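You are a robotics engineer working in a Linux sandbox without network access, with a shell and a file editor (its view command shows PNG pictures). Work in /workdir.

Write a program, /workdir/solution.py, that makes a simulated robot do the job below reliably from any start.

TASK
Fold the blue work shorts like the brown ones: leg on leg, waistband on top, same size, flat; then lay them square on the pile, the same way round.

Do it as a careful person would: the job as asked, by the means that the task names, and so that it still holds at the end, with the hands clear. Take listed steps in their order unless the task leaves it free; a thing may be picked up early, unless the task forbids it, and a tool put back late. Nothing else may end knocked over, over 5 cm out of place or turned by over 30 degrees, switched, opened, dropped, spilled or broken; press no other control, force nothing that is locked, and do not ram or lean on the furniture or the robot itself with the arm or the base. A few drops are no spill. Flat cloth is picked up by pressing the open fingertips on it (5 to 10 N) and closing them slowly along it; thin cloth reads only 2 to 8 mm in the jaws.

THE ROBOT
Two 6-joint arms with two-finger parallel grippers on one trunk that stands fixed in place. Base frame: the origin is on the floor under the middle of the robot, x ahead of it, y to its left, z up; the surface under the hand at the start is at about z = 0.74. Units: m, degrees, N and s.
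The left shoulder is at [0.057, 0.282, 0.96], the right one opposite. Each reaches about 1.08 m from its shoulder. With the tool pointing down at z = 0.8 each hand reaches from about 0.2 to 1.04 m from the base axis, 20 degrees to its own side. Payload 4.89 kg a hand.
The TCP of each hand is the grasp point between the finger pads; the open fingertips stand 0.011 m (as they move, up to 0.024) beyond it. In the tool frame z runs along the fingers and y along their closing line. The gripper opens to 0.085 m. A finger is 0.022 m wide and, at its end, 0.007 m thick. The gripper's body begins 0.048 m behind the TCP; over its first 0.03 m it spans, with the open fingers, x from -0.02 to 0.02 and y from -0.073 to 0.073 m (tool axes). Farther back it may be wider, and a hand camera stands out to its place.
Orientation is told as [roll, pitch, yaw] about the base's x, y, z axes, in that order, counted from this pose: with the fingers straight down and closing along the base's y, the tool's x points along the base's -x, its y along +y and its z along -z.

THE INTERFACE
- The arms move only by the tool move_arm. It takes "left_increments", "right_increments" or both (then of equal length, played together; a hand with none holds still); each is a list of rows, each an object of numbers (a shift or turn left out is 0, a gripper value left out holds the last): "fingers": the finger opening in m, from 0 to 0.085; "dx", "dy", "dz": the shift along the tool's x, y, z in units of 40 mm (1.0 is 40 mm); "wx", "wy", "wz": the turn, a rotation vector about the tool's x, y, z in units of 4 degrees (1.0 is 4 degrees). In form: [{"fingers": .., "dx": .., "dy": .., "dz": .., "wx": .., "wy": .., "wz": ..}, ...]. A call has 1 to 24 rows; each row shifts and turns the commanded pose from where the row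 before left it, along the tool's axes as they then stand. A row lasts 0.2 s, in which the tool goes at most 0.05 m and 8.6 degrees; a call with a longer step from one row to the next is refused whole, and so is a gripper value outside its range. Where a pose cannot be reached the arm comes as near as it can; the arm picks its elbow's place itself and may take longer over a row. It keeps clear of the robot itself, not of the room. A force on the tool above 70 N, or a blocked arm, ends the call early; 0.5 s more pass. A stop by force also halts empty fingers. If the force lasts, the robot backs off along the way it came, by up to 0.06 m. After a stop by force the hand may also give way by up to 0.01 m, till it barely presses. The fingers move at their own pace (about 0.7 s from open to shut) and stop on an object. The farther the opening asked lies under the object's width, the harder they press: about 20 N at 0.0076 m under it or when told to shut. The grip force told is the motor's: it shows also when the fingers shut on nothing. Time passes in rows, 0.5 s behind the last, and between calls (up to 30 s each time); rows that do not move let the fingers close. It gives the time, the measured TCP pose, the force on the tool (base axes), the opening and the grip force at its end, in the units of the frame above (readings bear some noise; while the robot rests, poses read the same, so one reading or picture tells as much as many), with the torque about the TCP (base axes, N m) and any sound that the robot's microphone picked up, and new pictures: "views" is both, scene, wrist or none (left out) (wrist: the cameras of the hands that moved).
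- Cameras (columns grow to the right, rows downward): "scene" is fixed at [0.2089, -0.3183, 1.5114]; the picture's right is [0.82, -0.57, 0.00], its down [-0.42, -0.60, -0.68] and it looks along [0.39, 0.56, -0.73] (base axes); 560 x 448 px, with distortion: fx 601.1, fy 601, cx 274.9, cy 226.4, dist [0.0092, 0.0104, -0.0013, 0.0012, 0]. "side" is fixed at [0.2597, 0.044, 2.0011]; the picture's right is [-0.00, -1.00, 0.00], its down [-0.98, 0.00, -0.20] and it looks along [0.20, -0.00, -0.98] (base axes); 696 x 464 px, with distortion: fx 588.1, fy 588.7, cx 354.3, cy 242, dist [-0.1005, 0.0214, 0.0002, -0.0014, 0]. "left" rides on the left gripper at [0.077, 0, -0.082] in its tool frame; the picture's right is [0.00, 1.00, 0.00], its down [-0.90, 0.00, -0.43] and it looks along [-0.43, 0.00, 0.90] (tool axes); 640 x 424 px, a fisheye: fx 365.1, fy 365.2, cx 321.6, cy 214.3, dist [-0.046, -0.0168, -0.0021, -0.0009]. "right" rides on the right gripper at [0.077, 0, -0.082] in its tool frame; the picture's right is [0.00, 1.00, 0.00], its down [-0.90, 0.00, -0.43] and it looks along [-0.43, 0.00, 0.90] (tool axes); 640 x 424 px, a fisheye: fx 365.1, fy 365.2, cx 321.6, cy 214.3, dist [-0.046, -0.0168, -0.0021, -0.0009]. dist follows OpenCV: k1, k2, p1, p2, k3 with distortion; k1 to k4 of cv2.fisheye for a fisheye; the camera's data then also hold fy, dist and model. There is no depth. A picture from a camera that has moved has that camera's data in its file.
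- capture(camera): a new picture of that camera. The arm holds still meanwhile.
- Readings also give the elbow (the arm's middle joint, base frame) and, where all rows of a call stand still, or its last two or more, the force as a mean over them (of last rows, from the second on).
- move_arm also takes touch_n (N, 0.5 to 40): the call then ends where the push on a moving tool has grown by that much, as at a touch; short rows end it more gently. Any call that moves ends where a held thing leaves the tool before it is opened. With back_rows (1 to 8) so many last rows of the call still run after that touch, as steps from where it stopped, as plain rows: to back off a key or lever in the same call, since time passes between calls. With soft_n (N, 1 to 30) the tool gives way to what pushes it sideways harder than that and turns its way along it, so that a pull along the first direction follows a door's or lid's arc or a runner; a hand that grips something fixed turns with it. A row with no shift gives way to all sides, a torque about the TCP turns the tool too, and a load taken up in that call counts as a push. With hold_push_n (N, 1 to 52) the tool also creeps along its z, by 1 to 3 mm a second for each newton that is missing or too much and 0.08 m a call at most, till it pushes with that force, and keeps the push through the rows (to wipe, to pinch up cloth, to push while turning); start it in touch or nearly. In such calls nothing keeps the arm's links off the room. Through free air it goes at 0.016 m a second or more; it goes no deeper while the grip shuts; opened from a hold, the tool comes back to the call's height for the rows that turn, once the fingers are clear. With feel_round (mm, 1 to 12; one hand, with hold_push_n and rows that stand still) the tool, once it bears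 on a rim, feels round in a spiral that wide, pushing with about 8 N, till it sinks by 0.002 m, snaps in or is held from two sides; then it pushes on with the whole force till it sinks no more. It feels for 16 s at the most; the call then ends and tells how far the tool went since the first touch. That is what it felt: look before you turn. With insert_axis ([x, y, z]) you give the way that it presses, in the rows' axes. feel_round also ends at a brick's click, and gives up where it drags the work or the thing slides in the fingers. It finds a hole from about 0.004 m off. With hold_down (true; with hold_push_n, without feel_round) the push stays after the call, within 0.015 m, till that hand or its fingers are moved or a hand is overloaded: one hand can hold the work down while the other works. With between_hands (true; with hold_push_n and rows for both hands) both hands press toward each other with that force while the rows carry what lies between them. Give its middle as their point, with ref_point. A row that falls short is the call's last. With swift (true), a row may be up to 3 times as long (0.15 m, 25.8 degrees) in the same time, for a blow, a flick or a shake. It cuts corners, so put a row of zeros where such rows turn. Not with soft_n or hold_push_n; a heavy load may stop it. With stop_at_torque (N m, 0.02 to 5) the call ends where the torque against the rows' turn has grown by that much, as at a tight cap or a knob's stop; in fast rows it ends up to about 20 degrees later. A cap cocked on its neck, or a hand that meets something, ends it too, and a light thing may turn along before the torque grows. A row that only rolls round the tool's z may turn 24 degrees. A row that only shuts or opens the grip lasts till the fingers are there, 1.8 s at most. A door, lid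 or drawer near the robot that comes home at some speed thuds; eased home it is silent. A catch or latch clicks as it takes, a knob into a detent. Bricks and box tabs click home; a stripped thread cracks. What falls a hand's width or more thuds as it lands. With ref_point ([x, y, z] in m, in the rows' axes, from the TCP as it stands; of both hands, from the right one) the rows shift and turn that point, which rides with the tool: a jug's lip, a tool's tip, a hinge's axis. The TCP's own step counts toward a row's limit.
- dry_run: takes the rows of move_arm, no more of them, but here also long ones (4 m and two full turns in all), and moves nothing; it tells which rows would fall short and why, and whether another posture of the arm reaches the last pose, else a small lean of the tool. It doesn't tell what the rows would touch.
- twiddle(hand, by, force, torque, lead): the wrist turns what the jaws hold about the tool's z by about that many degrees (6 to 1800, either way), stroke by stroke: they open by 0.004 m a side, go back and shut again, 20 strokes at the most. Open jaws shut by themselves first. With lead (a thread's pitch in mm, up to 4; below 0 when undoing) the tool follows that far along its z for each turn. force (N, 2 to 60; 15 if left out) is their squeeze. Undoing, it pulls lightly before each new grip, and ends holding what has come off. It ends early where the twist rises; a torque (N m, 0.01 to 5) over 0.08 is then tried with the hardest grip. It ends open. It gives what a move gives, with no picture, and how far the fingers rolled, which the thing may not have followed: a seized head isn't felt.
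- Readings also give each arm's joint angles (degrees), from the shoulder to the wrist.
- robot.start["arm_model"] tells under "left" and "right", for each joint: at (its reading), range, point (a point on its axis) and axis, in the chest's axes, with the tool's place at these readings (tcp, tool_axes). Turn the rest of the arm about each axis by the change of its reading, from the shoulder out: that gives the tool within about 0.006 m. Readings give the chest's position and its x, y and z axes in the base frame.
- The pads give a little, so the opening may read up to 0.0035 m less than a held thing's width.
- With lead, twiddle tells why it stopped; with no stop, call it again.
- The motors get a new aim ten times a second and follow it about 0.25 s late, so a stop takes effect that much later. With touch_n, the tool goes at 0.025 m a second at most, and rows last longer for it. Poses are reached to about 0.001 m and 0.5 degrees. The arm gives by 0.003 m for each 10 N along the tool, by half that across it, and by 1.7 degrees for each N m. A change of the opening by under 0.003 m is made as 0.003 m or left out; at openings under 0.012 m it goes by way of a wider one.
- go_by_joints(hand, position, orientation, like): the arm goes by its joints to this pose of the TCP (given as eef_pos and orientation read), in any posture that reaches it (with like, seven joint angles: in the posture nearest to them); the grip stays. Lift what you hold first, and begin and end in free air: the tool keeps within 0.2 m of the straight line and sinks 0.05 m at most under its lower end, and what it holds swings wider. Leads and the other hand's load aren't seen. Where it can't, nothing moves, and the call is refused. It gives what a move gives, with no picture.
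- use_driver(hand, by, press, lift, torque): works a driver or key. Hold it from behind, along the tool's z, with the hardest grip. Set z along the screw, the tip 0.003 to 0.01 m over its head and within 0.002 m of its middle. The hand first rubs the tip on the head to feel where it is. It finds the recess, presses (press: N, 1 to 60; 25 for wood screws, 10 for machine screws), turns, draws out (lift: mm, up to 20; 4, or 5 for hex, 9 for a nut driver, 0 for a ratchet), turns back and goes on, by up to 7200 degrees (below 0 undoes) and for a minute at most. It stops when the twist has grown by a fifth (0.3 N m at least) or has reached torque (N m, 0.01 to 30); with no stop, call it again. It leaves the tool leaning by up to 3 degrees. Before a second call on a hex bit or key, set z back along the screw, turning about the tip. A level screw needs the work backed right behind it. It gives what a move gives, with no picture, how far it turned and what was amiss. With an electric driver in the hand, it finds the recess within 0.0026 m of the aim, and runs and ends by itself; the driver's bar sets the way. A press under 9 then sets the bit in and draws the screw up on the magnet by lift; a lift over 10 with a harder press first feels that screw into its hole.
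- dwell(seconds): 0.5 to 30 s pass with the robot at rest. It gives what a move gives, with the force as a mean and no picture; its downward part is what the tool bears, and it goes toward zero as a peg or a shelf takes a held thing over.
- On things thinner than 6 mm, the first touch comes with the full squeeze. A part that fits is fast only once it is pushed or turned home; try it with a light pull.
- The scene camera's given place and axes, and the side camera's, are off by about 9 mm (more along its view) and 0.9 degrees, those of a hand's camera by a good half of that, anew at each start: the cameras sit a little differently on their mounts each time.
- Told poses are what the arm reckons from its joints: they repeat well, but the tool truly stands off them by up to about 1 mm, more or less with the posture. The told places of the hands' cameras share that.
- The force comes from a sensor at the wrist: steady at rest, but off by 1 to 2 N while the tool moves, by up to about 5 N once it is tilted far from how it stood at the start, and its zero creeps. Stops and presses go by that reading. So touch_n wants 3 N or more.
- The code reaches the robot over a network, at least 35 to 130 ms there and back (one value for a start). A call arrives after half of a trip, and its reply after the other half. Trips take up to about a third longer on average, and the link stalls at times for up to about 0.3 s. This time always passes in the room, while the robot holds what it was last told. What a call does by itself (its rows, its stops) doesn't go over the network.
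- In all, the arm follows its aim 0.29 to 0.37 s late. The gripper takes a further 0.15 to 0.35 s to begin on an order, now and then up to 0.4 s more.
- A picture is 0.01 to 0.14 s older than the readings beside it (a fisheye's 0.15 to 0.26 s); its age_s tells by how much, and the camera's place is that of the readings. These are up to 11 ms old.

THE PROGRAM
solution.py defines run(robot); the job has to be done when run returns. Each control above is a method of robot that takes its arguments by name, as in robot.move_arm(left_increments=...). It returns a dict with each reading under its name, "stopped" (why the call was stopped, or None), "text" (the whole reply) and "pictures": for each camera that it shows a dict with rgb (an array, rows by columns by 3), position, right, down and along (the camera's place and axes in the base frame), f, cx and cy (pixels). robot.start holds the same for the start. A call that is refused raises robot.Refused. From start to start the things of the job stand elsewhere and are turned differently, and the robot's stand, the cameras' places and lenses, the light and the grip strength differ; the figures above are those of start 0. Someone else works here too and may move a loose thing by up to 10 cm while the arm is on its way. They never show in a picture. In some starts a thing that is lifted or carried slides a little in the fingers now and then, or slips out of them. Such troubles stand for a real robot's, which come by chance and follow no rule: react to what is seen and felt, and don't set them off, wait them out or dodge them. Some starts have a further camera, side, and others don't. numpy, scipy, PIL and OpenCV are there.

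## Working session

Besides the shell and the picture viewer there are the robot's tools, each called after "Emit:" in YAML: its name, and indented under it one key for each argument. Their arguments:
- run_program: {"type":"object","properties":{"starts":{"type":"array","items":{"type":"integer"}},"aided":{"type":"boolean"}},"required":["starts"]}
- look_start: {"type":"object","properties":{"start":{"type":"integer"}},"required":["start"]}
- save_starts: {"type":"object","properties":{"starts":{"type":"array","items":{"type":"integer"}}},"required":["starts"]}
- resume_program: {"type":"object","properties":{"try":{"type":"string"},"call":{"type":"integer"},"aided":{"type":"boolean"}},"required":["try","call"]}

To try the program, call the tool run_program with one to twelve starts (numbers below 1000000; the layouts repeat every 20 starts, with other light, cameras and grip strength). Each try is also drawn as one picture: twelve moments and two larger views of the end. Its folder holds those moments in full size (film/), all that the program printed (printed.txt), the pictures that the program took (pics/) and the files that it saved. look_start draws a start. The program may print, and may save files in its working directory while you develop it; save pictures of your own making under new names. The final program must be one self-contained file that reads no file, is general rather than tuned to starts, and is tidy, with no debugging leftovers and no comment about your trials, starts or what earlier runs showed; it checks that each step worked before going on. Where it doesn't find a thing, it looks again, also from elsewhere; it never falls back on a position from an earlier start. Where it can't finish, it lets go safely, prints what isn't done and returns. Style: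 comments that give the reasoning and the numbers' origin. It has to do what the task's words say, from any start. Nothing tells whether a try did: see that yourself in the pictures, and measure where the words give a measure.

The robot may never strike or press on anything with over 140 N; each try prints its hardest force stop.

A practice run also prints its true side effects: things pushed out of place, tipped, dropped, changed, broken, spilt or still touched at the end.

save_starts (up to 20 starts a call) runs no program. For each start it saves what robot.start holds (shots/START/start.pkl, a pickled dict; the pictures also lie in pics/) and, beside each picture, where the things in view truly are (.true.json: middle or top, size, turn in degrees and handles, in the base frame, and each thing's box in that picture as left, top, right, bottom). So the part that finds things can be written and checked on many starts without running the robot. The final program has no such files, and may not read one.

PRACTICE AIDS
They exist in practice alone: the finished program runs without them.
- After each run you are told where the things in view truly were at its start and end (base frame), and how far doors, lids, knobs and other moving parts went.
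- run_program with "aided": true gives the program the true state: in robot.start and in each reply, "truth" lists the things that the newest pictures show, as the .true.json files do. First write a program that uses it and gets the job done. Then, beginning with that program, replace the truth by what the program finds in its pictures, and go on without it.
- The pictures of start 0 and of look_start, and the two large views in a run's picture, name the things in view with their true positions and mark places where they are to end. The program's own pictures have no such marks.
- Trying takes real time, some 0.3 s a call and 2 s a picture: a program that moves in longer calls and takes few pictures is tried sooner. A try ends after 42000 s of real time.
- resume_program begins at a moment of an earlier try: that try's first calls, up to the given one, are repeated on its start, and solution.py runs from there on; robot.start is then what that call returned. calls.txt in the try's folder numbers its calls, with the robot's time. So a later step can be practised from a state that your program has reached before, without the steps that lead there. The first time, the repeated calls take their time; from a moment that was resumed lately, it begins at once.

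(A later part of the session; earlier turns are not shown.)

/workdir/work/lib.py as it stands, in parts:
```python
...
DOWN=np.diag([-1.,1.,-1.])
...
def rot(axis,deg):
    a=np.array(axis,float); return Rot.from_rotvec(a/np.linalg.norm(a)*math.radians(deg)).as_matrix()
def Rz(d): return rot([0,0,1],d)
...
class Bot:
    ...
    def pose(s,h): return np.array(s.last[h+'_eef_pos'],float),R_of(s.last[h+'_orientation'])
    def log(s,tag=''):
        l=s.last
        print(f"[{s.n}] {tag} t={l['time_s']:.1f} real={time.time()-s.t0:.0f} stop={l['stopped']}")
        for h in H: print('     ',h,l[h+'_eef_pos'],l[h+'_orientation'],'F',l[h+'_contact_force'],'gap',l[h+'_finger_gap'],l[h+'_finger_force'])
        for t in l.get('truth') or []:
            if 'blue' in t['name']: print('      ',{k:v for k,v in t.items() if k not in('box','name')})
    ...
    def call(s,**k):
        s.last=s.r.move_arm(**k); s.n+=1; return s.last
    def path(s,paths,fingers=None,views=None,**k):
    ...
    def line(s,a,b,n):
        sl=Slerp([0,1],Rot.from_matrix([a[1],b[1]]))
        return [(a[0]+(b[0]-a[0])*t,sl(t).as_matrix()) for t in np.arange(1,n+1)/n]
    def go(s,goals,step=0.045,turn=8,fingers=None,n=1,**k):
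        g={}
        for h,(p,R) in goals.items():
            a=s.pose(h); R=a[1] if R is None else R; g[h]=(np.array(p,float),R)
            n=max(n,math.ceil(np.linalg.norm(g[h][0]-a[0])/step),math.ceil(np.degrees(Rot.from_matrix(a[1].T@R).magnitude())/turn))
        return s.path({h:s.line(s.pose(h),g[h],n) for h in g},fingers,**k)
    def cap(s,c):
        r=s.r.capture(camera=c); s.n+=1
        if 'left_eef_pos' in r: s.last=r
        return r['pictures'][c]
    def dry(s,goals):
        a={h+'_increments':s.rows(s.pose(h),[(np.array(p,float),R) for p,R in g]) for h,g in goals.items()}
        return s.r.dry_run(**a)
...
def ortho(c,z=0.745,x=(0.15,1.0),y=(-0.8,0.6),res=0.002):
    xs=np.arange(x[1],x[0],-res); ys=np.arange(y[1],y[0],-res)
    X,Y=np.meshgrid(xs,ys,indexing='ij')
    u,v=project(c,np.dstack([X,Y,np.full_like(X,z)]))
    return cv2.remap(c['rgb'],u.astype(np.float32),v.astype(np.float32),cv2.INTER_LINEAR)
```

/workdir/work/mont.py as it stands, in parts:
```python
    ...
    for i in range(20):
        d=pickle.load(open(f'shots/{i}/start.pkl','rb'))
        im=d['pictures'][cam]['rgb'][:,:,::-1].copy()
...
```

```bash
cd /workdir; cat runs/003_start0/printed.txt | cut -c1-420 | grep -v "^chest\|elbow\|joint angles"; cat runs/003_start0/calls.txt; ls runs/003_start0/pics runs/003_start0/film
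```

```text
[0] start t=0.0 real=0 stop=None
      left [0.6939, 0.2731, 0.9925] [0.0, 0.0, 0.0] F [0.0, 0.0, 0.0] gap 0.0852 0.2
      right [0.5434, -0.1394, 1.0661] [0.0, -0.1, 0.0] F [0.0, 0.0, 0.0] gap 0.0852 0.0
       {'centre': [0.488, 0.03, 0.743], 'corners': [[0.25, 0.347, 0.746], [0.25, -0.287, 0.746], [0.729, -0.165, 0.75], [0.73, 0.229, 0.746]], 'top_z': 0.757, 'own_corners': [[0.25, -0.287, 0.746], [0.25, 0.347, 0.746], [0.73, 0.229, 0.746], [0.729, -0.165, 0.75]], 'lies_open': 1.0, 'neck': [0.73, 0.03, 0.743]}
['Refused', 'start']
[{'name': 'blue work shorts', 'centre': [0.488, 0.03, 0.743], 'corners': [[0.25, 0.347, 0.746], [0.25, -0.287, 0.746], [0.729, -0.165, 0.75], [0.73, 0.229, 0.746]], 'top_z': 0.757, 'own_corners': [[0.25, -0.287, 0.746], [0.25, 0.347, 0.746], [0.73, 0.229, 0.746], [0.729, -0.165, 0.75]], 'lies_open': 1.0, 'neck': [0.73, 0.03, 0.743]}, {'name': 'folded brown shorts', 'centre': [0.454, -0.467, 0.764], 'size': [0.317, 0.
L hem {'stopped': None, 'text': "left hand would fall short: row 1 (row 1: the arm would meet the robot's body; short by 0.049 m and 0.0 degrees; another posture of the arm reaches the last pose)", 'left hand would fall short': "row 1 (row 1: the arm would meet the robot's body; short by 0.049 m and 0.0 degrees; another posture of the arm reaches the last pose)", 'truth': [{'name': 'blue work shorts', 'centre': [0.48
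L hem30 left hand would fall short: row 1 (row 1: the arm would meet the robot's body; short by 0.02 m and 0.0 degrees; no clear posture reaches the last pose from here; it does with the tool turned by [-15.0, 0.0, 0.0] degrees about the base axes)
R hem right hand would fall short: row 1 (row 1: the arm would meet the robot's body; short by 0.021 m and 0.0 degrees; no clear posture reaches the last pose from here; it does with the tool turned by [-15.0, 0.0, 0.0] degrees about the base axes)
R hem30 every row is in reach
R cross every row is in reach
L cross every row is in reach
close every row is in reach
pile every row is in reach
[1] above t=4.0 real=12 stop=None
      left [0.7003, 0.1707, 0.8003] [0.0, 0.0, 0.0] F [0.2, 0.1, 0.3] gap 0.0605 0.0
      right [0.5506, -0.1496, 0.9199] [-0.2, -40.2, 90.1] F [-0.9, -0.5, -1.7] gap 0.0852 0.1
       {'centre': [0.488, 0.03, 0.743], 'corners': [[0.25, 0.347, 0.746], [0.25, -0.287, 0.746], [0.729, -0.165, 0.75], [0.73, 0.229, 0.746]], 'top_z': 0.757, 'own_corners': [[0.25, -0.287, 0.746], [0.25, 0.347, 0.746], [0.73, 0.229, 0.746], [0.729, -0.165, 0.75]], 'lies_open': 1.0, 'neck': [0.73, 0.03, 0.743]}
[2] touch t=6.8 real=36 stop=stopped in row 11 (left hand): the force on the tool changed by as much as was asked; the commanded pose now lies on the row's line, as far along as the tool got
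      left [0.7006, 0.1698, 0.7628] [0.0, 0.0, 0.0] F [-0.7, 0.1, 2.9] gap 0.0605 0.0
      right [0.5501, -0.1493, 0.9198] [-0.1, -40.1, 90.0] F [-1.2, -0.4, -2.1] gap 0.0852 0.2
       {'centre': [0.488, 0.03, 0.742], 'corners': [[0.25, 0.348, 0.745], [0.25, -0.288, 0.745], [0.729, -0.165, 0.749], [0.73, 0.229, 0.744]], 'top_z': 0.757, 'own_corners': [[0.25, -0.288, 0.745], [0.25, 0.348, 0.745], [0.73, 0.229, 0.744], [0.729, -0.165, 0.749]], 'lies_open': 1.0, 'neck': [0.73, 0.03, 0.743]}
time_s: 6.8
left_eef_pos: [0.7006, 0.1698, 0.7628]
left_orientation: [0.0, 0.0, 0.0]
left_contact_force: [-0.7, 0.1, 2.9]
left_wrist_torque: [0.03, 0.0, -0.02]
left_finger_gap: 0.0605
left_finger_force: 0.0
right_eef_pos: [0.5501, -0.1493, 0.9198]
right_orientation: [-0.1, -40.1, 90.0]
right_contact_force: [-1.2, -0.4, -2.1]
right_wrist_torque: [0.26, -0.1, -0.07]
right_finger_gap: 0.0852
right_finger_force: 0.2
left joints allow a turn about the tool's z of: [180.0, -160.0]
stopped in row 11 (left hand): the force on the tool changed by as much as was asked; the commanded pose now lies on the row's line, as far along as the tool got
[3] push t=8.3 real=72 stop=None
      left [0.7005, 0.1695, 0.7622] [0.0, -0.1, 0.0] F [-1.6, -0.3, 7.1] gap 0.0607 1.0
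      right [0.5502, -0.1492, 0.92] [-0.1, -40.1, 90.0] F [-1.4, -0.5, -1.9] gap 0.0852 0.0
       {'centre': [0.488, 0.03, 0.742], 'corners': [[0.25, 0.348, 0.744], [0.25, -0.288, 0.744], [0.729, -0.166, 0.749], [0.73, 0.229, 0.744]], 'top_z': 0.756, 'own_corners': [[0.25, -0.288, 0.744], [0.25, 0.348, 0.744], [0.73, 0.229, 0.744], [0.729, -0.166, 0.749]], 'lies_open': 1.0, 'neck': [0.73, 0.03, 0.743]}
time_s: 8.3
left_eef_pos: [0.7005, 0.1695, 0.7622]
left_orientation: [0.0, -0.1, 0.0]
left_contact_force: [-1.6, -0.3, 7.1]
left_mean force: [-1.14, -0.03, 5.56]
left_wrist_torque: [0.09, -0.02, 0.0]
left_finger_gap: 0.0607
left_finger_force: 1.0
right_eef_pos: [0.5502, -0.1492, 0.92]
right_orientation: [-0.1, -40.1, 90.0]
right_contact_force: [-1.4, -0.5, -1.9]
right_mean force: [-1.32, -0.61, -1.87]
right_wrist_torque: [0.26, -0.11, -0.09]
right_finger_gap: 0.0852
right_finger_force: 0.0
left joints allow a turn about the tool's z of: [180.0, -160.0]
[4] shut t=12.2 real=168 stop=None
      left [0.701, 0.1693, 0.7679] [-0.3, -0.2, 0.0] F [0.5, -1.2, 6.9] gap 0.0089 20.0
      right [0.5502, -0.1492, 0.92] [-0.1, -40.1, 90.0] F [-0.9, -0.5, -1.8] gap 0.0852 0.1
       {'centre': [0.496, 0.038, 0.743], 'corners': [[0.262, 0.352, 0.742], [0.27, -0.285, 0.743], [0.743, -0.141, 0.749], [0.73, 0.202, 0.746]], 'top_z': 0.765, 'own_corners': [[0.27, -0.285, 0.743], [0.262, 0.352, 0.742], [0.73, 0.202, 0.746], [0.743, -0.141, 0.749]], 'lies_open': 0.98, 'neck': [0.735, 0.054, 0.743]}
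time_s: 12.2
left_eef_pos: [0.701, 0.1693, 0.7679]
left_orientation: [-0.3, -0.2, 0.0]
left_contact_force: [0.5, -1.2, 6.9]
left_mean force: [-0.38, -0.8, 8.53]
left_wrist_torque: [0.0, 0.01, -0.01]
left_finger_gap: 0.0089
left_finger_force: 20.0
right_eef_pos: [0.5502, -0.1492, 0.92]
right_orientation: [-0.1, -40.1, 90.0]
right_contact_force: [-0.9, -0.5, -1.8]
right_mean force: [-1.32, -0.59, -1.83]
right_wrist_torque: [0.24, -0.06, -0.05]
right_finger_gap: 0.0852
right_finger_force: 0.1
left joints allow a turn about the tool's z of: [180.0, -160.0]
[6] lift t=13.9 real=209 stop=None
      left [0.6991, 0.1697, 0.7958] [0.4, 0.1, 0.0] F [-0.5, -0.5, -1.1] gap 0.0084 19.7
      right [0.5503, -0.1492, 0.9199] [-0.1, -40.1, 90.0] F [-1.5, -0.9, -1.8] gap 0.0852 0.1
       {'centre': [0.497, 0.039, 0.745], 'corners': [[0.264, 0.353, 0.742], [0.272, -0.285, 0.743], [0.744, -0.138, 0.749], [0.73, 0.196, 0.752]], 'top_z': 0.793, 'own_corners': [[0.272, -0.285, 0.743], [0.264, 0.353, 0.742], [0.73, 0.196, 0.752], [0.744, -0.138, 0.749]], 'lies_open': 0.98, 'neck': [0.734, 0.058, 0.743]}
[8] lift t=16.4 real=257 stop=None
      left [0.7006, 0.1205, 0.9006] [0.1, 0.3, 0.0] F [-0.6, -0.5, -1.0] gap 0.0084 19.4
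      right [0.5503, -0.1492, 0.9199] [-0.1, -40.1, 90.0] F [-1.3, -0.5, -1.8] gap 0.0852 0.1
       {'centre': [0.517, 0.03, 0.763], 'corners': [[0.356, 0.365, 0.743], [0.275, -0.282, 0.744], [0.748, -0.136, 0.749], [0.629, 0.235, 0.766]], 'top_z': 0.897, 'own_corners': [[0.275, -0.282, 0.744], [0.356, 0.365, 0.743], [0.733, 0.131, 0.848], [0.748, -0.136, 0.749]], 'lies_open': 0.9, 'neck': [0.736, 0.049, 0.786]}
[10] down t=19.2 real=315 stop=None
      left [0.7015, 0.1688, 0.773] [-0.5, -0.1, 0.0] F [-1.3, -1.8, 8.5] gap 0.0084 19.7
      right [0.5502, -0.1493, 0.92] [-0.1, -40.1, 90.0] F [-1.4, -0.8, -1.8] gap 0.0852 0.0
       {'centre': [0.518, 0.034, 0.744], 'corners': [[0.356, 0.366, 0.742], [0.275, -0.282, 0.744], [0.748, -0.136, 0.749], [0.73, 0.174, 0.749]], 'top_z': 0.778, 'own_corners': [[0.275, -0.282, 0.744], [0.356, 0.366, 0.742], [0.734, 0.149, 0.741], [0.748, -0.136, 0.749]], 'lies_open': 0.91, 'neck': [0.737, 0.06, 0.742]}
[12] open t=22.1 real=373 stop=None
      left [0.7018, 0.1691, 0.7746] [-0.6, -0.1, 0.0] F [0.1, 0.3, 0.4] gap 0.0504 0.2
      right [0.5503, -0.1492, 0.9199] [-0.1, -40.1, 90.0] F [-1.5, -0.8, -1.6] gap 0.0852 0.1
       {'centre': [0.518, 0.033, 0.745], 'corners': [[0.356, 0.366, 0.742], [0.275, -0.282, 0.743], [0.748, -0.136, 0.749], [0.732, 0.175, 0.764]], 'top_z': 0.779, 'own_corners': [[0.275, -0.282, 0.743], [0.356, 0.366, 0.742], [0.735, 0.142, 0.741], [0.748, -0.136, 0.749]], 'lies_open': 0.91, 'neck': [0.737, 0.057, 0.742]}
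[13] up t=24.2 real=396 stop=None
      left [0.6984, 0.1695, 0.895] [0.5, -0.2, 0.0] F [-0.2, -0.2, -0.1] gap 0.0504 0.1
      right [0.5503, -0.1492, 0.9199] [-0.1, -40.1, 90.0] F [-1.5, -0.6, -2.2] gap 0.0852 0.0
       {'centre': [0.518, 0.034, 0.745], 'corners': [[0.356, 0.366, 0.742], [0.275, -0.282, 0.743], [0.748, -0.136, 0.749], [0.732, 0.189, 0.766]], 'top_z': 0.778, 'own_corners': [[0.275, -0.282, 0.743], [0.356, 0.366, 0.742], [0.736, 0.147, 0.741], [0.748, -0.136, 0.749]], 'lies_open': 0.91, 'neck': [0.737, 0.056, 0.742]}
1 0.1 s dry_run
2 0.2 s dry_run
3 0.2 s dry_run
4 0.3 s dry_run
5 0.4 s dry_run
6 0.5 s dry_run
7 0.6 s dry_run
8 0.6 s dry_run
9 4.0 s move_arm
10 6.8 s move_arm
11 8.3 s move_arm
12 12.2 s move_arm
13 12.3 s capture
14 13.9 s move_arm
15 14.0 s capture
16 16.4 s move_arm
17 16.5 s capture
18 19.2 s move_arm
19 19.4 s capture
20 22.1 s move_arm
21 24.2 s move_arm
22 24.3 s capture
runs/003_start0/film:
00_0s.png
01_4s.png
02_4s.png
03_12s.png
04_14s.png
05_14s.png
06_16s.png
07_16s.png
08_19s.png
09_24s.png
10_24s.png
11_24s.png

runs/003_start0/pics:
000_left.json
000_left.png
000_right.json
000_right.png
000_scene.json
000_scene.png
000_side.json
000_side.png
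009_left.json
009_left.png
009_right.json
009_right.png
009_scene.json
009_scene.png
011_left.json
011_left.png
012_left.json
012_left.png
012_scene.json
012_scene.png
013_right.json
013_right.png
014_left.json
014_left.png
014_scene.json
014_scene.png
015_right.json
015_right.png
016_left.json
016_left.png
016_scene.json
016_scene.png
017_right.json
017_right.png
018_left.json
018_left.png
018_scene.json
018_scene.png
019_right.json
019_right.png
021_left.json
021_left.png
021_scene.json
021_scene.png
022_right.json
022_right.png
```

View /workdir/runs/003_start0/film.png

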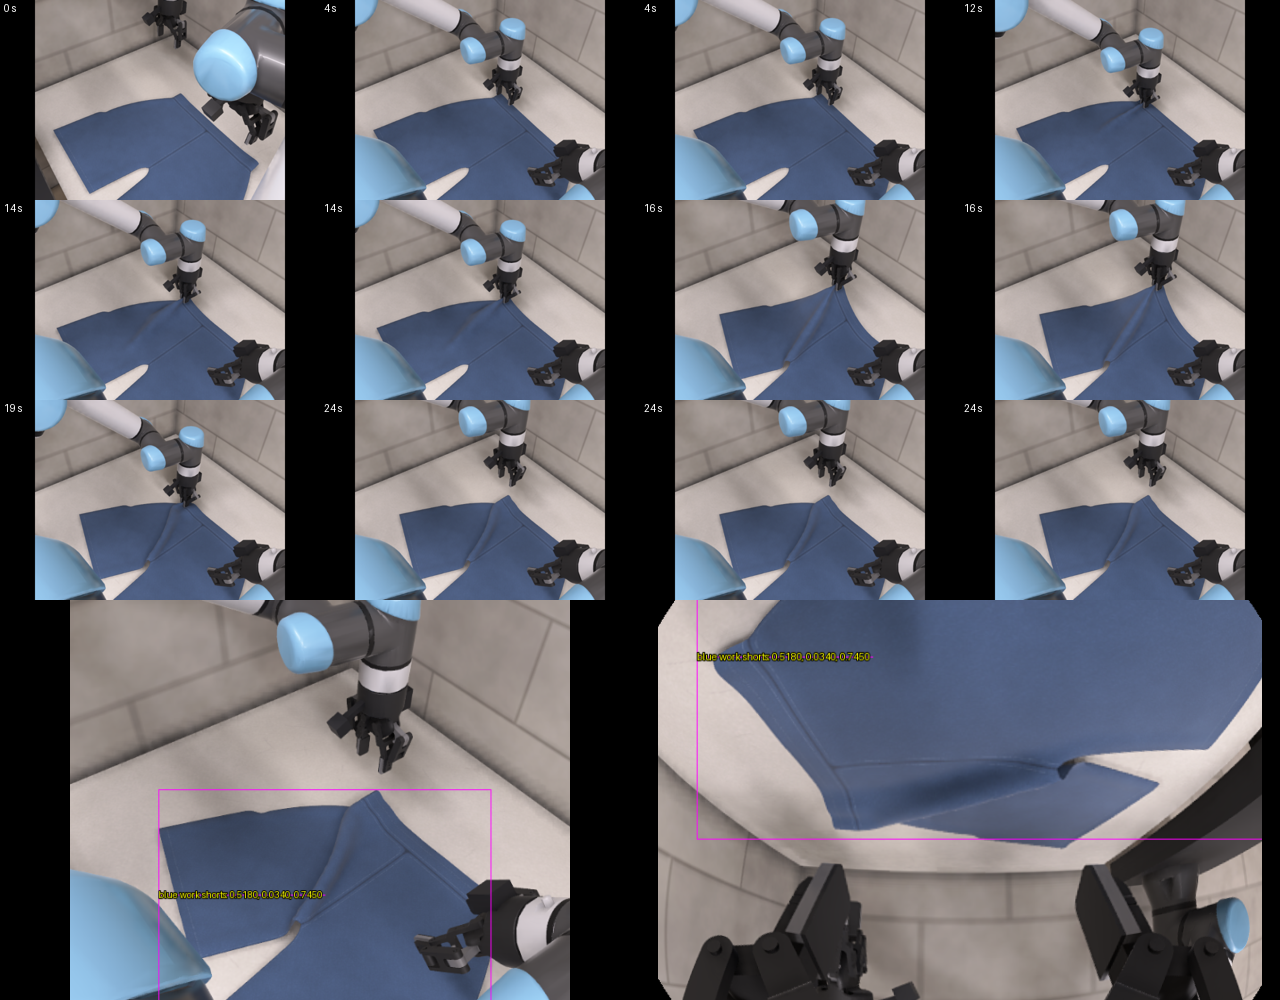

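```bash
cd /workdir; cat > work/tile.py <<'E'
import sys, cv2, numpy as np
# tile.py out cols width files...
out,cols,w=sys.argv[1],int(sys.argv[2]),int(sys.argv[3]); ims=[]
for f in sys.argv[4:]:
    crop=None
    if '@' in f: f,c=f.split('@'); crop=[int(v) for v in c.split(',')]
    im=cv2.imread(f)
    if crop: im=im[crop[1]:crop[3],crop[0]:crop[2]]
    im=cv2.resize(im,(w,int(im.shape[0]*w/im.shape[1])),interpolation=cv2.INTER_AREA if w<im.shape[1] else cv2.INTER_CUBIC)
    cv2.putText(im,f.split('/')[-1][:-4],(4,14),0,0.5,(0,0,255),1); ims.append(im)
h=max(i.shape[0] for i in ims)
ims=[np.pad(i,((0,h-i.shape[0]),(0,0),(0,0))) for i in ims]
while len(ims)%cols: ims.append(np.zeros_like(ims[0]))
cv2.imwrite(out,np.vstack([np.hstack(ims[i:i+cols]) for i in range(0,len(ims),cols)]))
E
P=runs/003_start0/pics; python3 work/tile.py work/t.png 3 520 $P/011_left.png $P/012_left.png $P/014_left.png $P/013_right.png@160,170,400,330 $P/015_right.png@160,170,400,330 $P/017_right.png@120,170,440,380 $P/016_left.png $P/018_left.png $P/021_left.png
```

```text
(no output)
```

View /workdir/work/t.png

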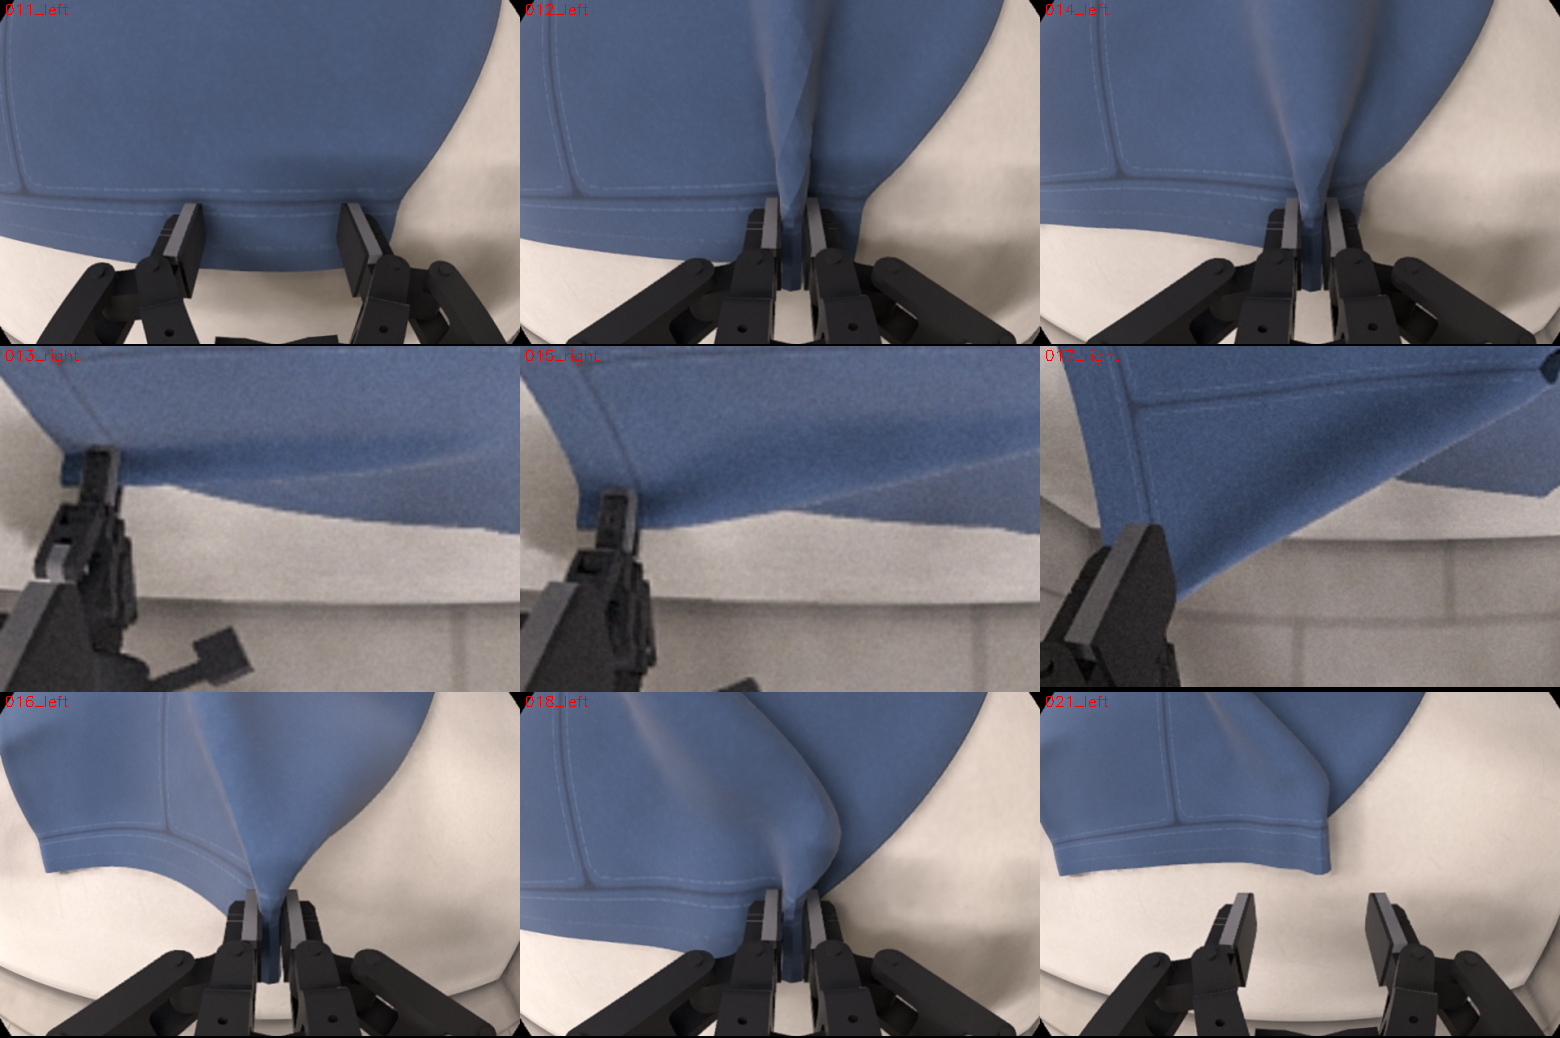

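```bash
cd /workdir; which gcc cc g++ clang; python3 -c "import numba" ; python3 -c "import mujoco"; python3 -c "import matplotlib; print('mpl')"; cat > work/o1.py <<'E'
import sys; sys.path.insert(0,'work')
from lib import *
ims=[]
for i in (8,1):
    d=pickle.load(open(f'shots/{i}/start.pkl','rb'))
    o=ortho(d['pictures']['side'],z=0.745,x=(0.1,1.15),y=(-0.95,0.75),res=0.0015)[:,:,::-1].copy()
    for x in np.arange(0.1,1.15,0.1): cv2.putText(o,f'{x:.1f}',(0,int((1.15-x)/0.0015)),0,0.4,(0,0,255)); cv2.line(o,(0,int((1.15-x)/0.0015)),(15,int((1.15-x)/0.0015)),(0,0,255))
    for y in np.arange(-0.9,0.75,0.1): cv2.putText(o,f'{y:.1f}',(int((0.75-y)/0.0015),25),0,0.4,(0,0,255)); cv2.line(o,(int((0.75-y)/0.0015),0),(int((0.75-y)/0.0015),15),(0,0,255))
    ims.append(o)
cv2.imwrite('work/t.png',np.vstack(ims))
# outline
for i in (2,7,8,19):
    d=pickle.load(open(f'shots/{i}/start.pkl','rb'))
    o=ortho(d['pictures']['side'],z=0.743,x=(0.2,0.85),y=(-0.35,0.42),res=0.001).astype(float)
    m=(o[...,2]-o[...,0])>20
    rows=np.where(m.sum(1)>50)[0]; top,bot=rows[0],rows[-1]
    print(i,'len',bot-top)
    s=''
    for u in (10,50,100,150,170,180,190,200,210,220,250,300,350,400,430,445,470):
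        r=m[bot-u]; e=np.flatnonzero(np.diff(r.astype(int)))
        s+=f' {u}:{(e[-1]-e[0])/2:.0f}'+(f'/{(e[2]-e[1])/2:.0f}' if len(e)==4 else '')
    print(s)
E
python3 work/o1.py
```

```text
2 len 484
 10:317/35 50:314/31 100:309/26 150:304/20 170:300/16 180:294/12 190:287/2 200:286 210:286 220:285 250:279 300:266 350:246 400:222 430:206 445:198 470:198
7 len 490
 10:319/34 50:316/31 100:312/26 150:306/20 170:304/17 180:298/13 190:291/5 200:288 210:288 220:286 250:282 300:268 350:250 400:226 430:208 445:200 470:198
8 len 482
 10:316/34 50:312/30 100:308/25 150:303/19 170:300/15 180:294/10 190:286 200:285 210:284 220:284 250:278 300:264 350:245 400:221 430:204 445:198 470:197
19 len 485
 10:316/34 50:313/31 100:310/26 150:304/20 170:301/16 180:294/12 190:288/2 200:286 210:286 220:285 250:280 300:266 350:247 400:223 430:206 445:198 470:198which: no gcc in (/usr/local/sbin:/usr/local/bin:/usr/sbin:/usr/bin:/sbin:/bin)
which: no cc in (/usr/local/sbin:/usr/local/bin:/usr/sbin:/usr/bin:/sbin:/bin)
which: no g++ in (/usr/local/sbin:/usr/local/bin:/usr/sbin:/usr/bin:/sbin:/bin)
which: no clang in (/usr/local/sbin:/usr/local/bin:/usr/sbin:/usr/bin:/sbin:/bin)
Traceback (most recent call last):
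  File "<string>", line 1, in <module>
    import numba
ModuleNotFoundError: No module named 'numba'
Traceback (most recent call last):
  File "<string>", line 1, in <module>
    import matplotlib; print('mpl')
    ^^^^^^^^^^^^^^^^^
ModuleNotFoundError: No module named 'matplotlib'
```

View /workdir/work/t.png

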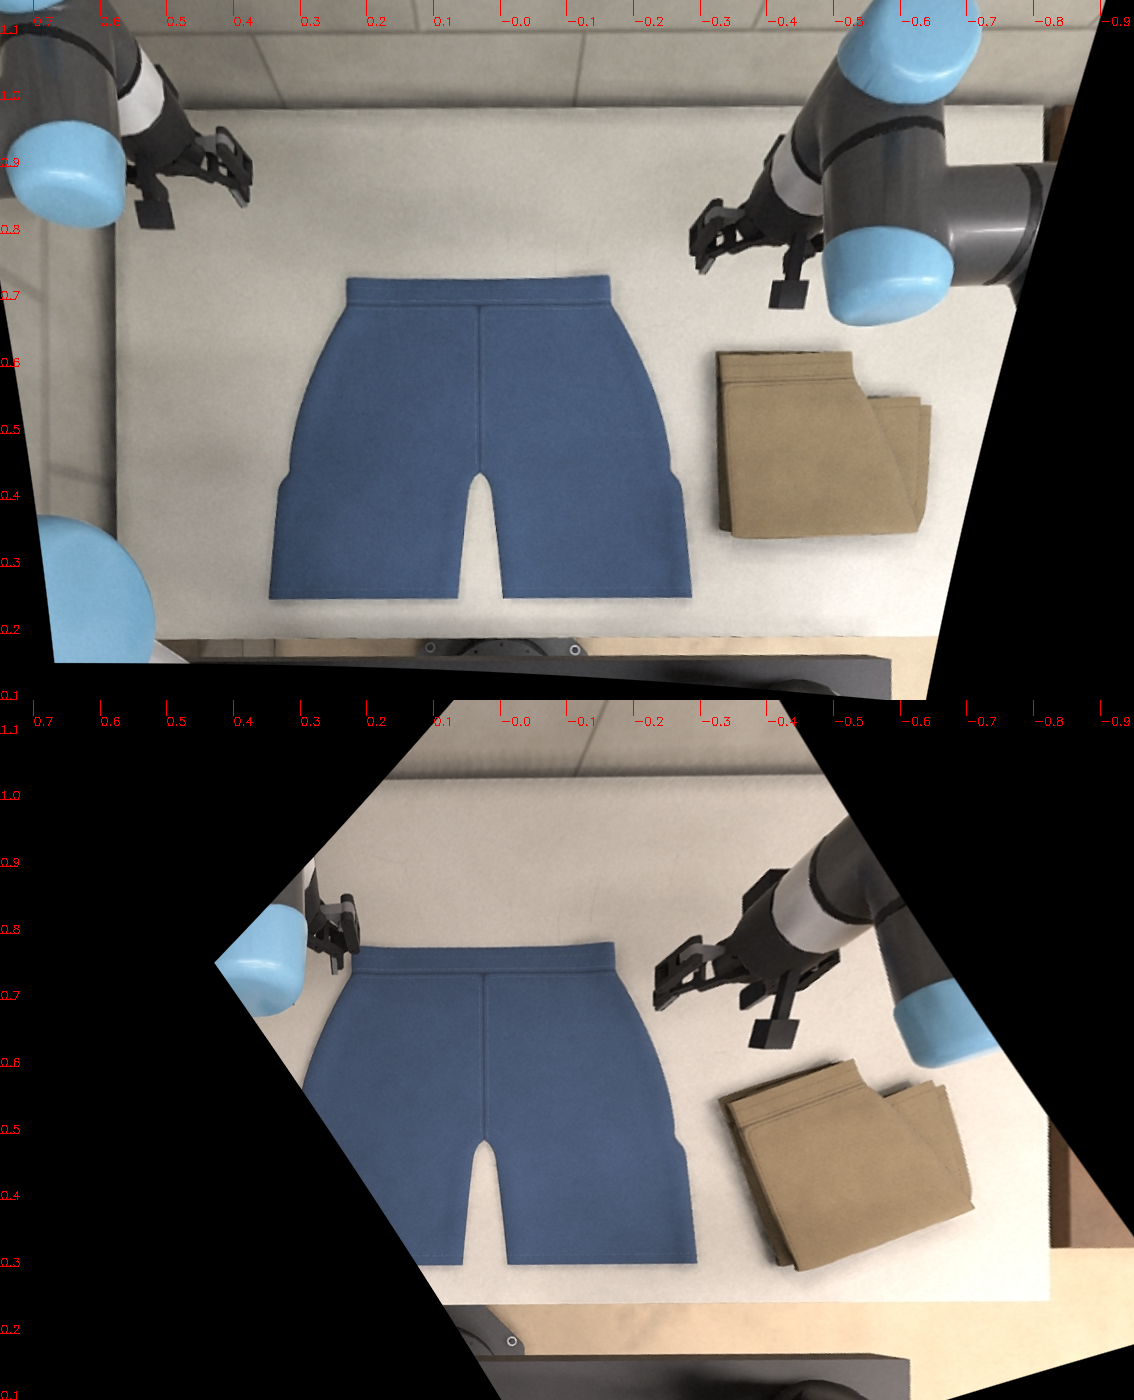

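```bash
cd /workdir; cat >> work/lib.py <<'E'
def blue(b):
    for t in b.last.get('truth') or []:
        if 'blue' in t['name']: return t
def which(robot,table):
    p=np.array(robot.start['left_eef_pos'][:2])
    return min(table,key=lambda k:np.linalg.norm(np.array(STARTS[k])-p))
STARTS={0:(0.6939,0.2731),1:(0.6283,0.2895),2:(0.5982,0.2788),3:(0.5271,0.4109),4:(0.5044,0.3116),5:(0.5563,0.2639),6:(0.5354,0.3783),7:(0.4976,0.2579),8:(0.7184,0.3392),9:(0.5138,0.303),10:(0.5472,0.3207),11:(0.4791,0.3695),12:(0.5002,0.3448),13:(0.6248,0.3194),14:(0.6616,0.4165),15:(0.5022,0.2509),16:(0.6201,0.3722),17:(0.6624,0.4007),18:(0.6663,0.4212),19:(0.5864,0.2561)}
E
cat > work/e2.py <<'E'
def run(robot):
    V={8:dict(W=0.055,hem='right',tilt=0),2:dict(W=0.04,hem='right',tilt=0),7:dict(W=0.055,hem='left',tilt=40)}
    k=which(robot,V); v=V[k]; print(k,v)
    b=Bot(robot); b.log('start')
    if k==8:
        for yaw in (90,-90):
          for tx,ty in ((0,0),(0,15),(0,30),(20,0),(35,0),(20,15),(0,-20)):
            s=''
            for p in ((0.27,-0.46),(0.31,-0.5),(0.35,-0.55),(0.38,-0.6)):
                R=rot([1,0,0],tx)@rot([0,1,0],ty)@Rz(yaw)@DOWN
                t=b.dry({'right':[((0.5,-0.5,1.0),R),((*p,0.9),R),((*p,0.8),R)]})['text']
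                s+=' | '+('ok' if 'every' in t else t[t.find('(')+1:][:130].replace('the arm would meet the robot','').replace('another posture of the arm reaches the last pose','OTHER'))
            print(yaw,tx,ty,np.round(R[:,2],2),s)
    t=blue(b); x0=t['own_corners'][0][0]; yc=t['neck'][1]; W=v['W']
    hem=v['hem']; waist='left' if hem=='right' else 'right'
    G={hem:(x0+0.05,0.312),waist:(x0+0.46,0.197)}
    b.go({h:([G[h][0],yc+G[h][1]-0.009-W/2,0.95],DOWN) for h in H},fingers={h:W for h in H}); b.log('over')
    b.go({h:([G[h][0],yc+G[h][1]-0.009-W/2,0.772],DOWN) for h in H}); b.log('low')
    b.call(left_increments=[{}]*4,right_increments=[{}]*4,hold_push_n=6,views='wrist'); b.log('push')
    n=8; rows=[{'fingers':float(W+(0.004-W)*(i+1)/n),'dy':-(W-0.008)/2/n/0.04} for i in range(n)]+[{'fingers':0.0}]
    b.call(left_increments=rows,right_increments=rows,hold_push_n=6,views='both'); b.log('shut'); b.cap('side')
    P={h:b.pose(h)[0] for h in H}; N=24; paths={}
    for h in H:
        L=P[h][1]-yc; pts=[]
        for i in range(1,N+1):
            s=i/N; s=0.5*s+0.5*(0.5-0.5*math.cos(math.pi*s))
            c=1-2*s; z=0.85*L*(1-abs(c)**1.3)**(1/1.3)
            R=rot([1,0,0],v['tilt']*min(1,max(0,(s-0.3)/0.6)))@DOWN
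            tip=np.array([P[h][0],yc+L*c,P[h][2]-0.024+z+0.012*s])
            pts.append((tip-0.024*R[:,2],R))
        paths[h]=pts
    print(b.dry(paths)['text'])
    b.path({h:paths[h][:12] for h in H},views='both'); b.log('top'); b.cap('side')
    b.path({h:paths[h][12:] for h in H},views='both'); b.log('end'); b.cap('side')
    rows=[{'fingers':0.02},{'fingers':0.035},{'fingers':0.05}]
    b.call(left_increments=rows,right_increments=rows,views='both'); b.log('open')
    b.go({h:(b.pose(h)[0]+[0,-0.03,0.08],None) for h in H},step=0.02,views='both'); b.log('up'); b.cap('side')
    b.go({hem:([0.36,-0.1 if hem=='right' else 0.1,1.05],DOWN),waist:([0.7,0.2 if hem=='right' else -0.3,1.05],DOWN)},views='both'); b.log('away'); b.cap('side')
E
cat work/lib.py work/e2.py > solution.py
```

```text
(no output)
```

Emit:
run_program:
  starts: [8,2,7]
  aided: true

```text
start 8: the program crashed; ended at 18 s after 65 calls; force stops 0; side effects: shorts is still touched; picture: runs/004_start8/film.png
truly, at the start (base frame, m): blue work shorts middle [0.488, 0.03, 0.743], its own corners (two of the hem, then the upper outer ends) [[0.25, -0.287, 0.746], [0.25, 0.347, 0.746], [0.73, 0.229, 0.746], [0.729, -0.165, 0.75]], the middle of its top edge [0.73, 0.03, 0.743], 100% lying open; folded brown shorts middle [0.476, -0.487, 0.764], turned -87.0 degrees; folded brown shorts middle [0.481, -0.481, 0.748], turned -90.0 degrees
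truly, at the end (base frame, m): blue work shorts middle [0.492, 0.012, 0.762], its own corners (two of the hem, then the upper outer ends) [[0.252, -0.283, 0.744], [0.255, 0.211, 0.847], [0.729, 0.121, 0.802], [0.731, -0.161, 0.749]], the middle of its top edge [0.733, 0.027, 0.742], 79% lying open
': [[0.25, -0.288, 0.744], [0.25, 0.348, 0.744], [0.73, 0.23, 0.741], [0.729, -0.165, 0.749]], 'lies_open': 1.0, 'neck': [0.73, 0.03, 0.743]}
[4] shut t=15.4 real=173 stop=None
      left [0.7105, 0.168, 0.7678] [-0.1, -0.3, 0.2] F [-2.1, 2.8, 7.3] gap 0.0075 21.3
      right [0.3001, 0.282, 0.7672] [0.1, -0.2, 0.1] F [0.9, 1.8, 6.4] gap 0.0041 37.1
       {'centre': [0.49, 0.03, 0.743], 'corners': [[0.258, 0.303, 0.753], [0.253, -0.284, 0.744], [0.731, -0.159, 0.749], [0.73, 0.183, 0.742]], 'top_z': 0.775, 'own_corners': [[0.253, -0.284, 0.744], [0.258, 0.303, 0.753], [0.73, 0.183, 0.742], [0.731, -0.159, 0.749]], 'lies_open': 0.95, 'neck': [0.73, 0.036, 0.742]}
left hand would fall short: row 10 (row 10: the arm would meet the other arm; short by 0.01 m and 0.0 degrees; no clear posture reaches the last pose from here; it does with the tool turned by [-15.0, 0.0, 0.0] degrees about the base axes)
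right hand would fall short: row 6, 7, 8, 9, 10 (row 6: the arm would meet the other arm; short by 0.019 m and 0.0 degrees; another posture of the arm reaches the last pose)
[6] top t=17.7 real=226 stop=None
      left [0.7104, 0.1115, 0.8343] [-0.2, 0.4, 0.2] F [-0.3, 0.6, -0.8] gap 0.0065 17.0
      right [0.3002, 0.196, 0.8757] [-0.2, 0.5, 0.2] F [0.7, 0.6, -1.0] gap 0.0037 36.7
       {'centre': [0.492, 0.012, 0.762], 'corners': [[0.255, 0.211, 0.847], [0.252, -0.283, 0.744], [0.731, -0.161, 0.749], [0.729, 0.121, 0.802]], 'top_z': 0.88, 'own_corners': [[0.252, -0.283, 0.744], [0.255, 0.211, 0.847], [0.729, 0.121, 0.802], [0.731, -0.161, 0.749]], 'lies_open': 0.79, 'neck': [0.733, 0.027, 0.742]}
Traceback (most recent call last):
  File "solution.py", line 118, in run
    b.path({h:paths[h][12:] for h in H},views='both'); b.log('end'); b.cap('side')
    ~~~~~~^^^^^^^^^^^^^^^^^^^^^^^^^^^^^^^^^^^^^^^^^^^
  File "solution.py", line 41, in path
    s.call(**a,**k)
    ~~~~~~^^^^^^^^^
  File "solution.py", line 33, in call
    s.last=s.r.move_arm(**k); s.n+=1; return s.last
           ~~~~~~~~~~~~^^^^^
Refused: row 1 steps farther than a row can; nothing moved

start 2: the program crashed; ended at 13 s after 9 calls; force stops 0; side effects: shorts is still touched; picture: runs/004_start2/film.png
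truly, at the start (base frame, m): blue work shorts middle [0.488, 0.03, 0.743], its own corners (two of the hem, then the upper outer ends) [[0.25, -0.287, 0.746], [0.25, 0.347, 0.746], [0.73, 0.229, 0.746], [0.729, -0.165, 0.75]], the middle of its top edge [0.73, 0.03, 0.743], 100% lying open
truly, at the end (base frame, m): blue work shorts middle [0.491, 0.014, 0.762], its own corners (two of the hem, then the upper outer ends) [[0.253, -0.286, 0.744], [0.256, 0.227, 0.846], [0.729, 0.129, 0.808], [0.731, -0.16, 0.749]], the middle of its top edge [0.73, 0.033, 0.742], 80% lying open
 [[0.25, -0.288, 0.744], [0.251, 0.348, 0.745], [0.73, 0.229, 0.742], [0.729, -0.165, 0.749]], 'lies_open': 1.0, 'neck': [0.73, 0.03, 0.743]}
[4] shut t=9.9 real=167 stop=None
      left [0.7105, 0.1812, 0.7678] [0.3, 0.0, -0.1] F [-2.3, 2.3, 5.7] gap 0.0048 43.2
      right [0.3022, 0.2954, 0.7669] [0.1, -0.2, -0.2] F [0.5, 1.0, 5.8] gap 0.0044 43.4
       {'centre': [0.489, 0.031, 0.743], 'corners': [[0.257, 0.323, 0.742], [0.253, -0.286, 0.744], [0.731, -0.16, 0.749], [0.729, 0.192, 0.741]], 'top_z': 0.762, 'own_corners': [[0.253, -0.286, 0.744], [0.257, 0.323, 0.742], [0.729, 0.192, 0.741], [0.731, -0.16, 0.749]], 'lies_open': 0.98, 'neck': [0.73, 0.035, 0.742]}
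left hand would fall short: row 10 (row 10: the arm would meet the other arm; short by 0.01 m and 0.0 degrees; no clear posture reaches the last pose from here; it does with the tool turned by [-11.0, -11.0, 0.0] degrees about the base axes)
right hand would fall short: row 6, 7, 8, 9 (row 6: the arm would meet the other arm; short by 0.021 m and 0.0 degrees; another posture of the arm reaches the last pose)
[6] top t=12.2 real=221 stop=None
      left [0.7099, 0.1214, 0.8414] [-0.4, 0.2, -0.1] F [-1.2, 0.9, 0.3] gap 0.0048 43.5
      right [0.3024, 0.2046, 0.8816] [-0.2, 0.2, 0.3] F [0.6, -0.8, -0.4] gap 0.0044 43.8
       {'centre': [0.491, 0.014, 0.762], 'corners': [[0.256, 0.227, 0.846], [0.253, -0.286, 0.744], [0.731, -0.16, 0.749], [0.729, 0.129, 0.808]], 'top_z': 0.871, 'own_corners': [[0.253, -0.286, 0.744], [0.256, 0.227, 0.846], [0.729, 0.129, 0.808], [0.731, -0.16, 0.749]], 'lies_open': 0.8, 'neck': [0.73, 0.033, 0.742]}
Traceback (most recent call last):
  File "solution.py", line 118, in run
    b.path({h:paths[h][12:] for h in H},views='both'); b.log('end'); b.cap('side')
    ~~~~~~^^^^^^^^^^^^^^^^^^^^^^^^^^^^^^^^^^^^^^^^^^^
  File "solution.py", line 41, in path
    s.call(**a,**k)
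    ~~~~~~^^^^^^^^^
  File "solution.py", line 33, in call
    s.last=s.r.move_arm(**k); s.n+=1; return s.last
           ~~~~~~~~~~~~^^^^^
Refused: row 1 steps farther than a row can; nothing moved

start 7: the program ran to its end; ended at 24 s after 15 calls; force stops 0; side effects: none; picture: runs/004_start7/film.png
truly, at the start (base frame, m): blue work shorts middle [0.488, 0.03, 0.743], its own corners (two of the hem, then the upper outer ends) [[0.25, -0.287, 0.746], [0.25, 0.347, 0.746], [0.73, 0.229, 0.746], [0.729, -0.165, 0.75]], the middle of its top edge [0.73, 0.03, 0.743], 100% lying open
truly, at the end (base frame, m): blue work shorts middle [0.519, -0.006, 0.745], its own corners (two of the hem, then the upper outer ends) [[0.256, -0.287, 0.743], [0.443, 0.343, 0.743], [0.761, -0.007, 0.748], [0.734, -0.158, 0.749]], the middle of its top edge [0.731, 0.037, 0.742], 83% lying open; folded brown shorts middle [0.432, -0.518, 0.764], turned -79.0 degrees
3, 0.5, -0.7] gap 0.0063 16.2
       {'centre': [0.515, 0.0, 0.757], 'corners': [[0.431, 0.347, 0.743], [0.256, -0.287, 0.743], [0.734, -0.158, 0.749], [0.561, 0.247, 0.741]], 'top_z': 0.884, 'own_corners': [[0.256, -0.287, 0.743], [0.431, 0.347, 0.743], [0.731, 0.04, 0.86], [0.734, -0.158, 0.749]], 'lies_open': 0.84, 'neck': [0.732, 0.036, 0.743]}
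[8] end t=17.9 real=334 stop=None
      left [0.3, 0.008, 0.9811] [15.1, -0.1, 0.1] F [0.5, 0.1, 0.1] gap 0.0 33.8
      right [0.7116, 0.0083, 0.884] [17.3, -0.2, 0.1] F [-0.2, 0.4, -1.4] gap 0.0059 15.9
       {'centre': [0.516, -0.004, 0.757], 'corners': [[0.443, 0.343, 0.743], [0.256, -0.287, 0.743], [0.734, -0.158, 0.749], [0.569, 0.238, 0.741]], 'top_z': 0.883, 'own_corners': [[0.256, -0.287, 0.743], [0.443, 0.343, 0.743], [0.731, 0.026, 0.859], [0.734, -0.158, 0.749]], 'lies_open': 0.82, 'neck': [0.732, 0.036, 0.743]}
[10] open t=20.2 real=364 stop=None
      left [0.2999, 0.0082, 0.9811] [15.1, -0.1, 0.1] F [0.4, 0.0, -0.1] gap 0.0502 0.0
      right [0.7116, 0.0085, 0.8842] [17.3, -0.2, 0.1] F [0.2, 0.2, -0.4] gap 0.0502 0.0
       {'centre': [0.519, -0.006, 0.745], 'corners': [[0.443, 0.343, 0.743], [0.256, -0.287, 0.743], [0.734, -0.158, 0.749], [0.568, 0.238, 0.741]], 'top_z': 0.768, 'own_corners': [[0.256, -0.287, 0.743], [0.443, 0.343, 0.743], [0.761, -0.007, 0.748], [0.734, -0.158, 0.749]], 'lies_open': 0.83, 'neck': [0.731, 0.037, 0.742]}
[11] up t=21.9 real=370 stop=None
      left [0.3002, -0.0219, 1.0608] [15.0, -0.1, 0.1] F [0.6, -0.2, -0.5] gap 0.0502 0.0
      right [0.7116, -0.0214, 0.9643] [17.1, 0.0, 0.0] F [0.4, 0.0, -0.1] gap 0.0502 0.1
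       {'centre': [0.519, -0.006, 0.745], 'corners': [[0.443, 0.343, 0.743], [0.256, -0.287, 0.743], [0.734, -0.158, 0.749], [0.568, 0.238, 0.741]], 'top_z': 0.768, 'own_corners': [[0.256, -0.287, 0.743], [0.443, 0.343, 0.743], [0.761, -0.007, 0.748], [0.734, -0.158, 0.749]], 'lies_open': 0.83, 'neck': [0.731, 0.037, 0.742]}
[13] away t=24.1 real=378 stop=None
      left [0.3605, 0.1003, 1.0504] [0.0, 0.2, -0.2] F [0.1, 0.2, -0.4] gap 0.0502 0.0
      right [0.6988, -0.3002, 1.05] [0.0, 0.0, 0.0] F [-0.4, -0.1, -0.1] gap 0.0502 0.0
       {'centre': [0.519, -0.006, 0.745], 'corners': [[0.443, 0.343, 0.743], [0.256, -0.287, 0.743], [0.734, -0.158, 0.749], [0.568, 0.238, 0.741]], 'top_z': 0.768, 'own_corners': [[0.256, -0.287, 0.743], [0.443, 0.343, 0.743], [0.761, -0.007, 0.748], [0.734, -0.158, 0.749]], 'lies_open': 0.83, 'neck': [0.731, 0.037, 0.742]}
```

```bash
cd /workdir; ls runs
```

```text
002_start1
003_start0
004_start2
004_start7
004_start8
```

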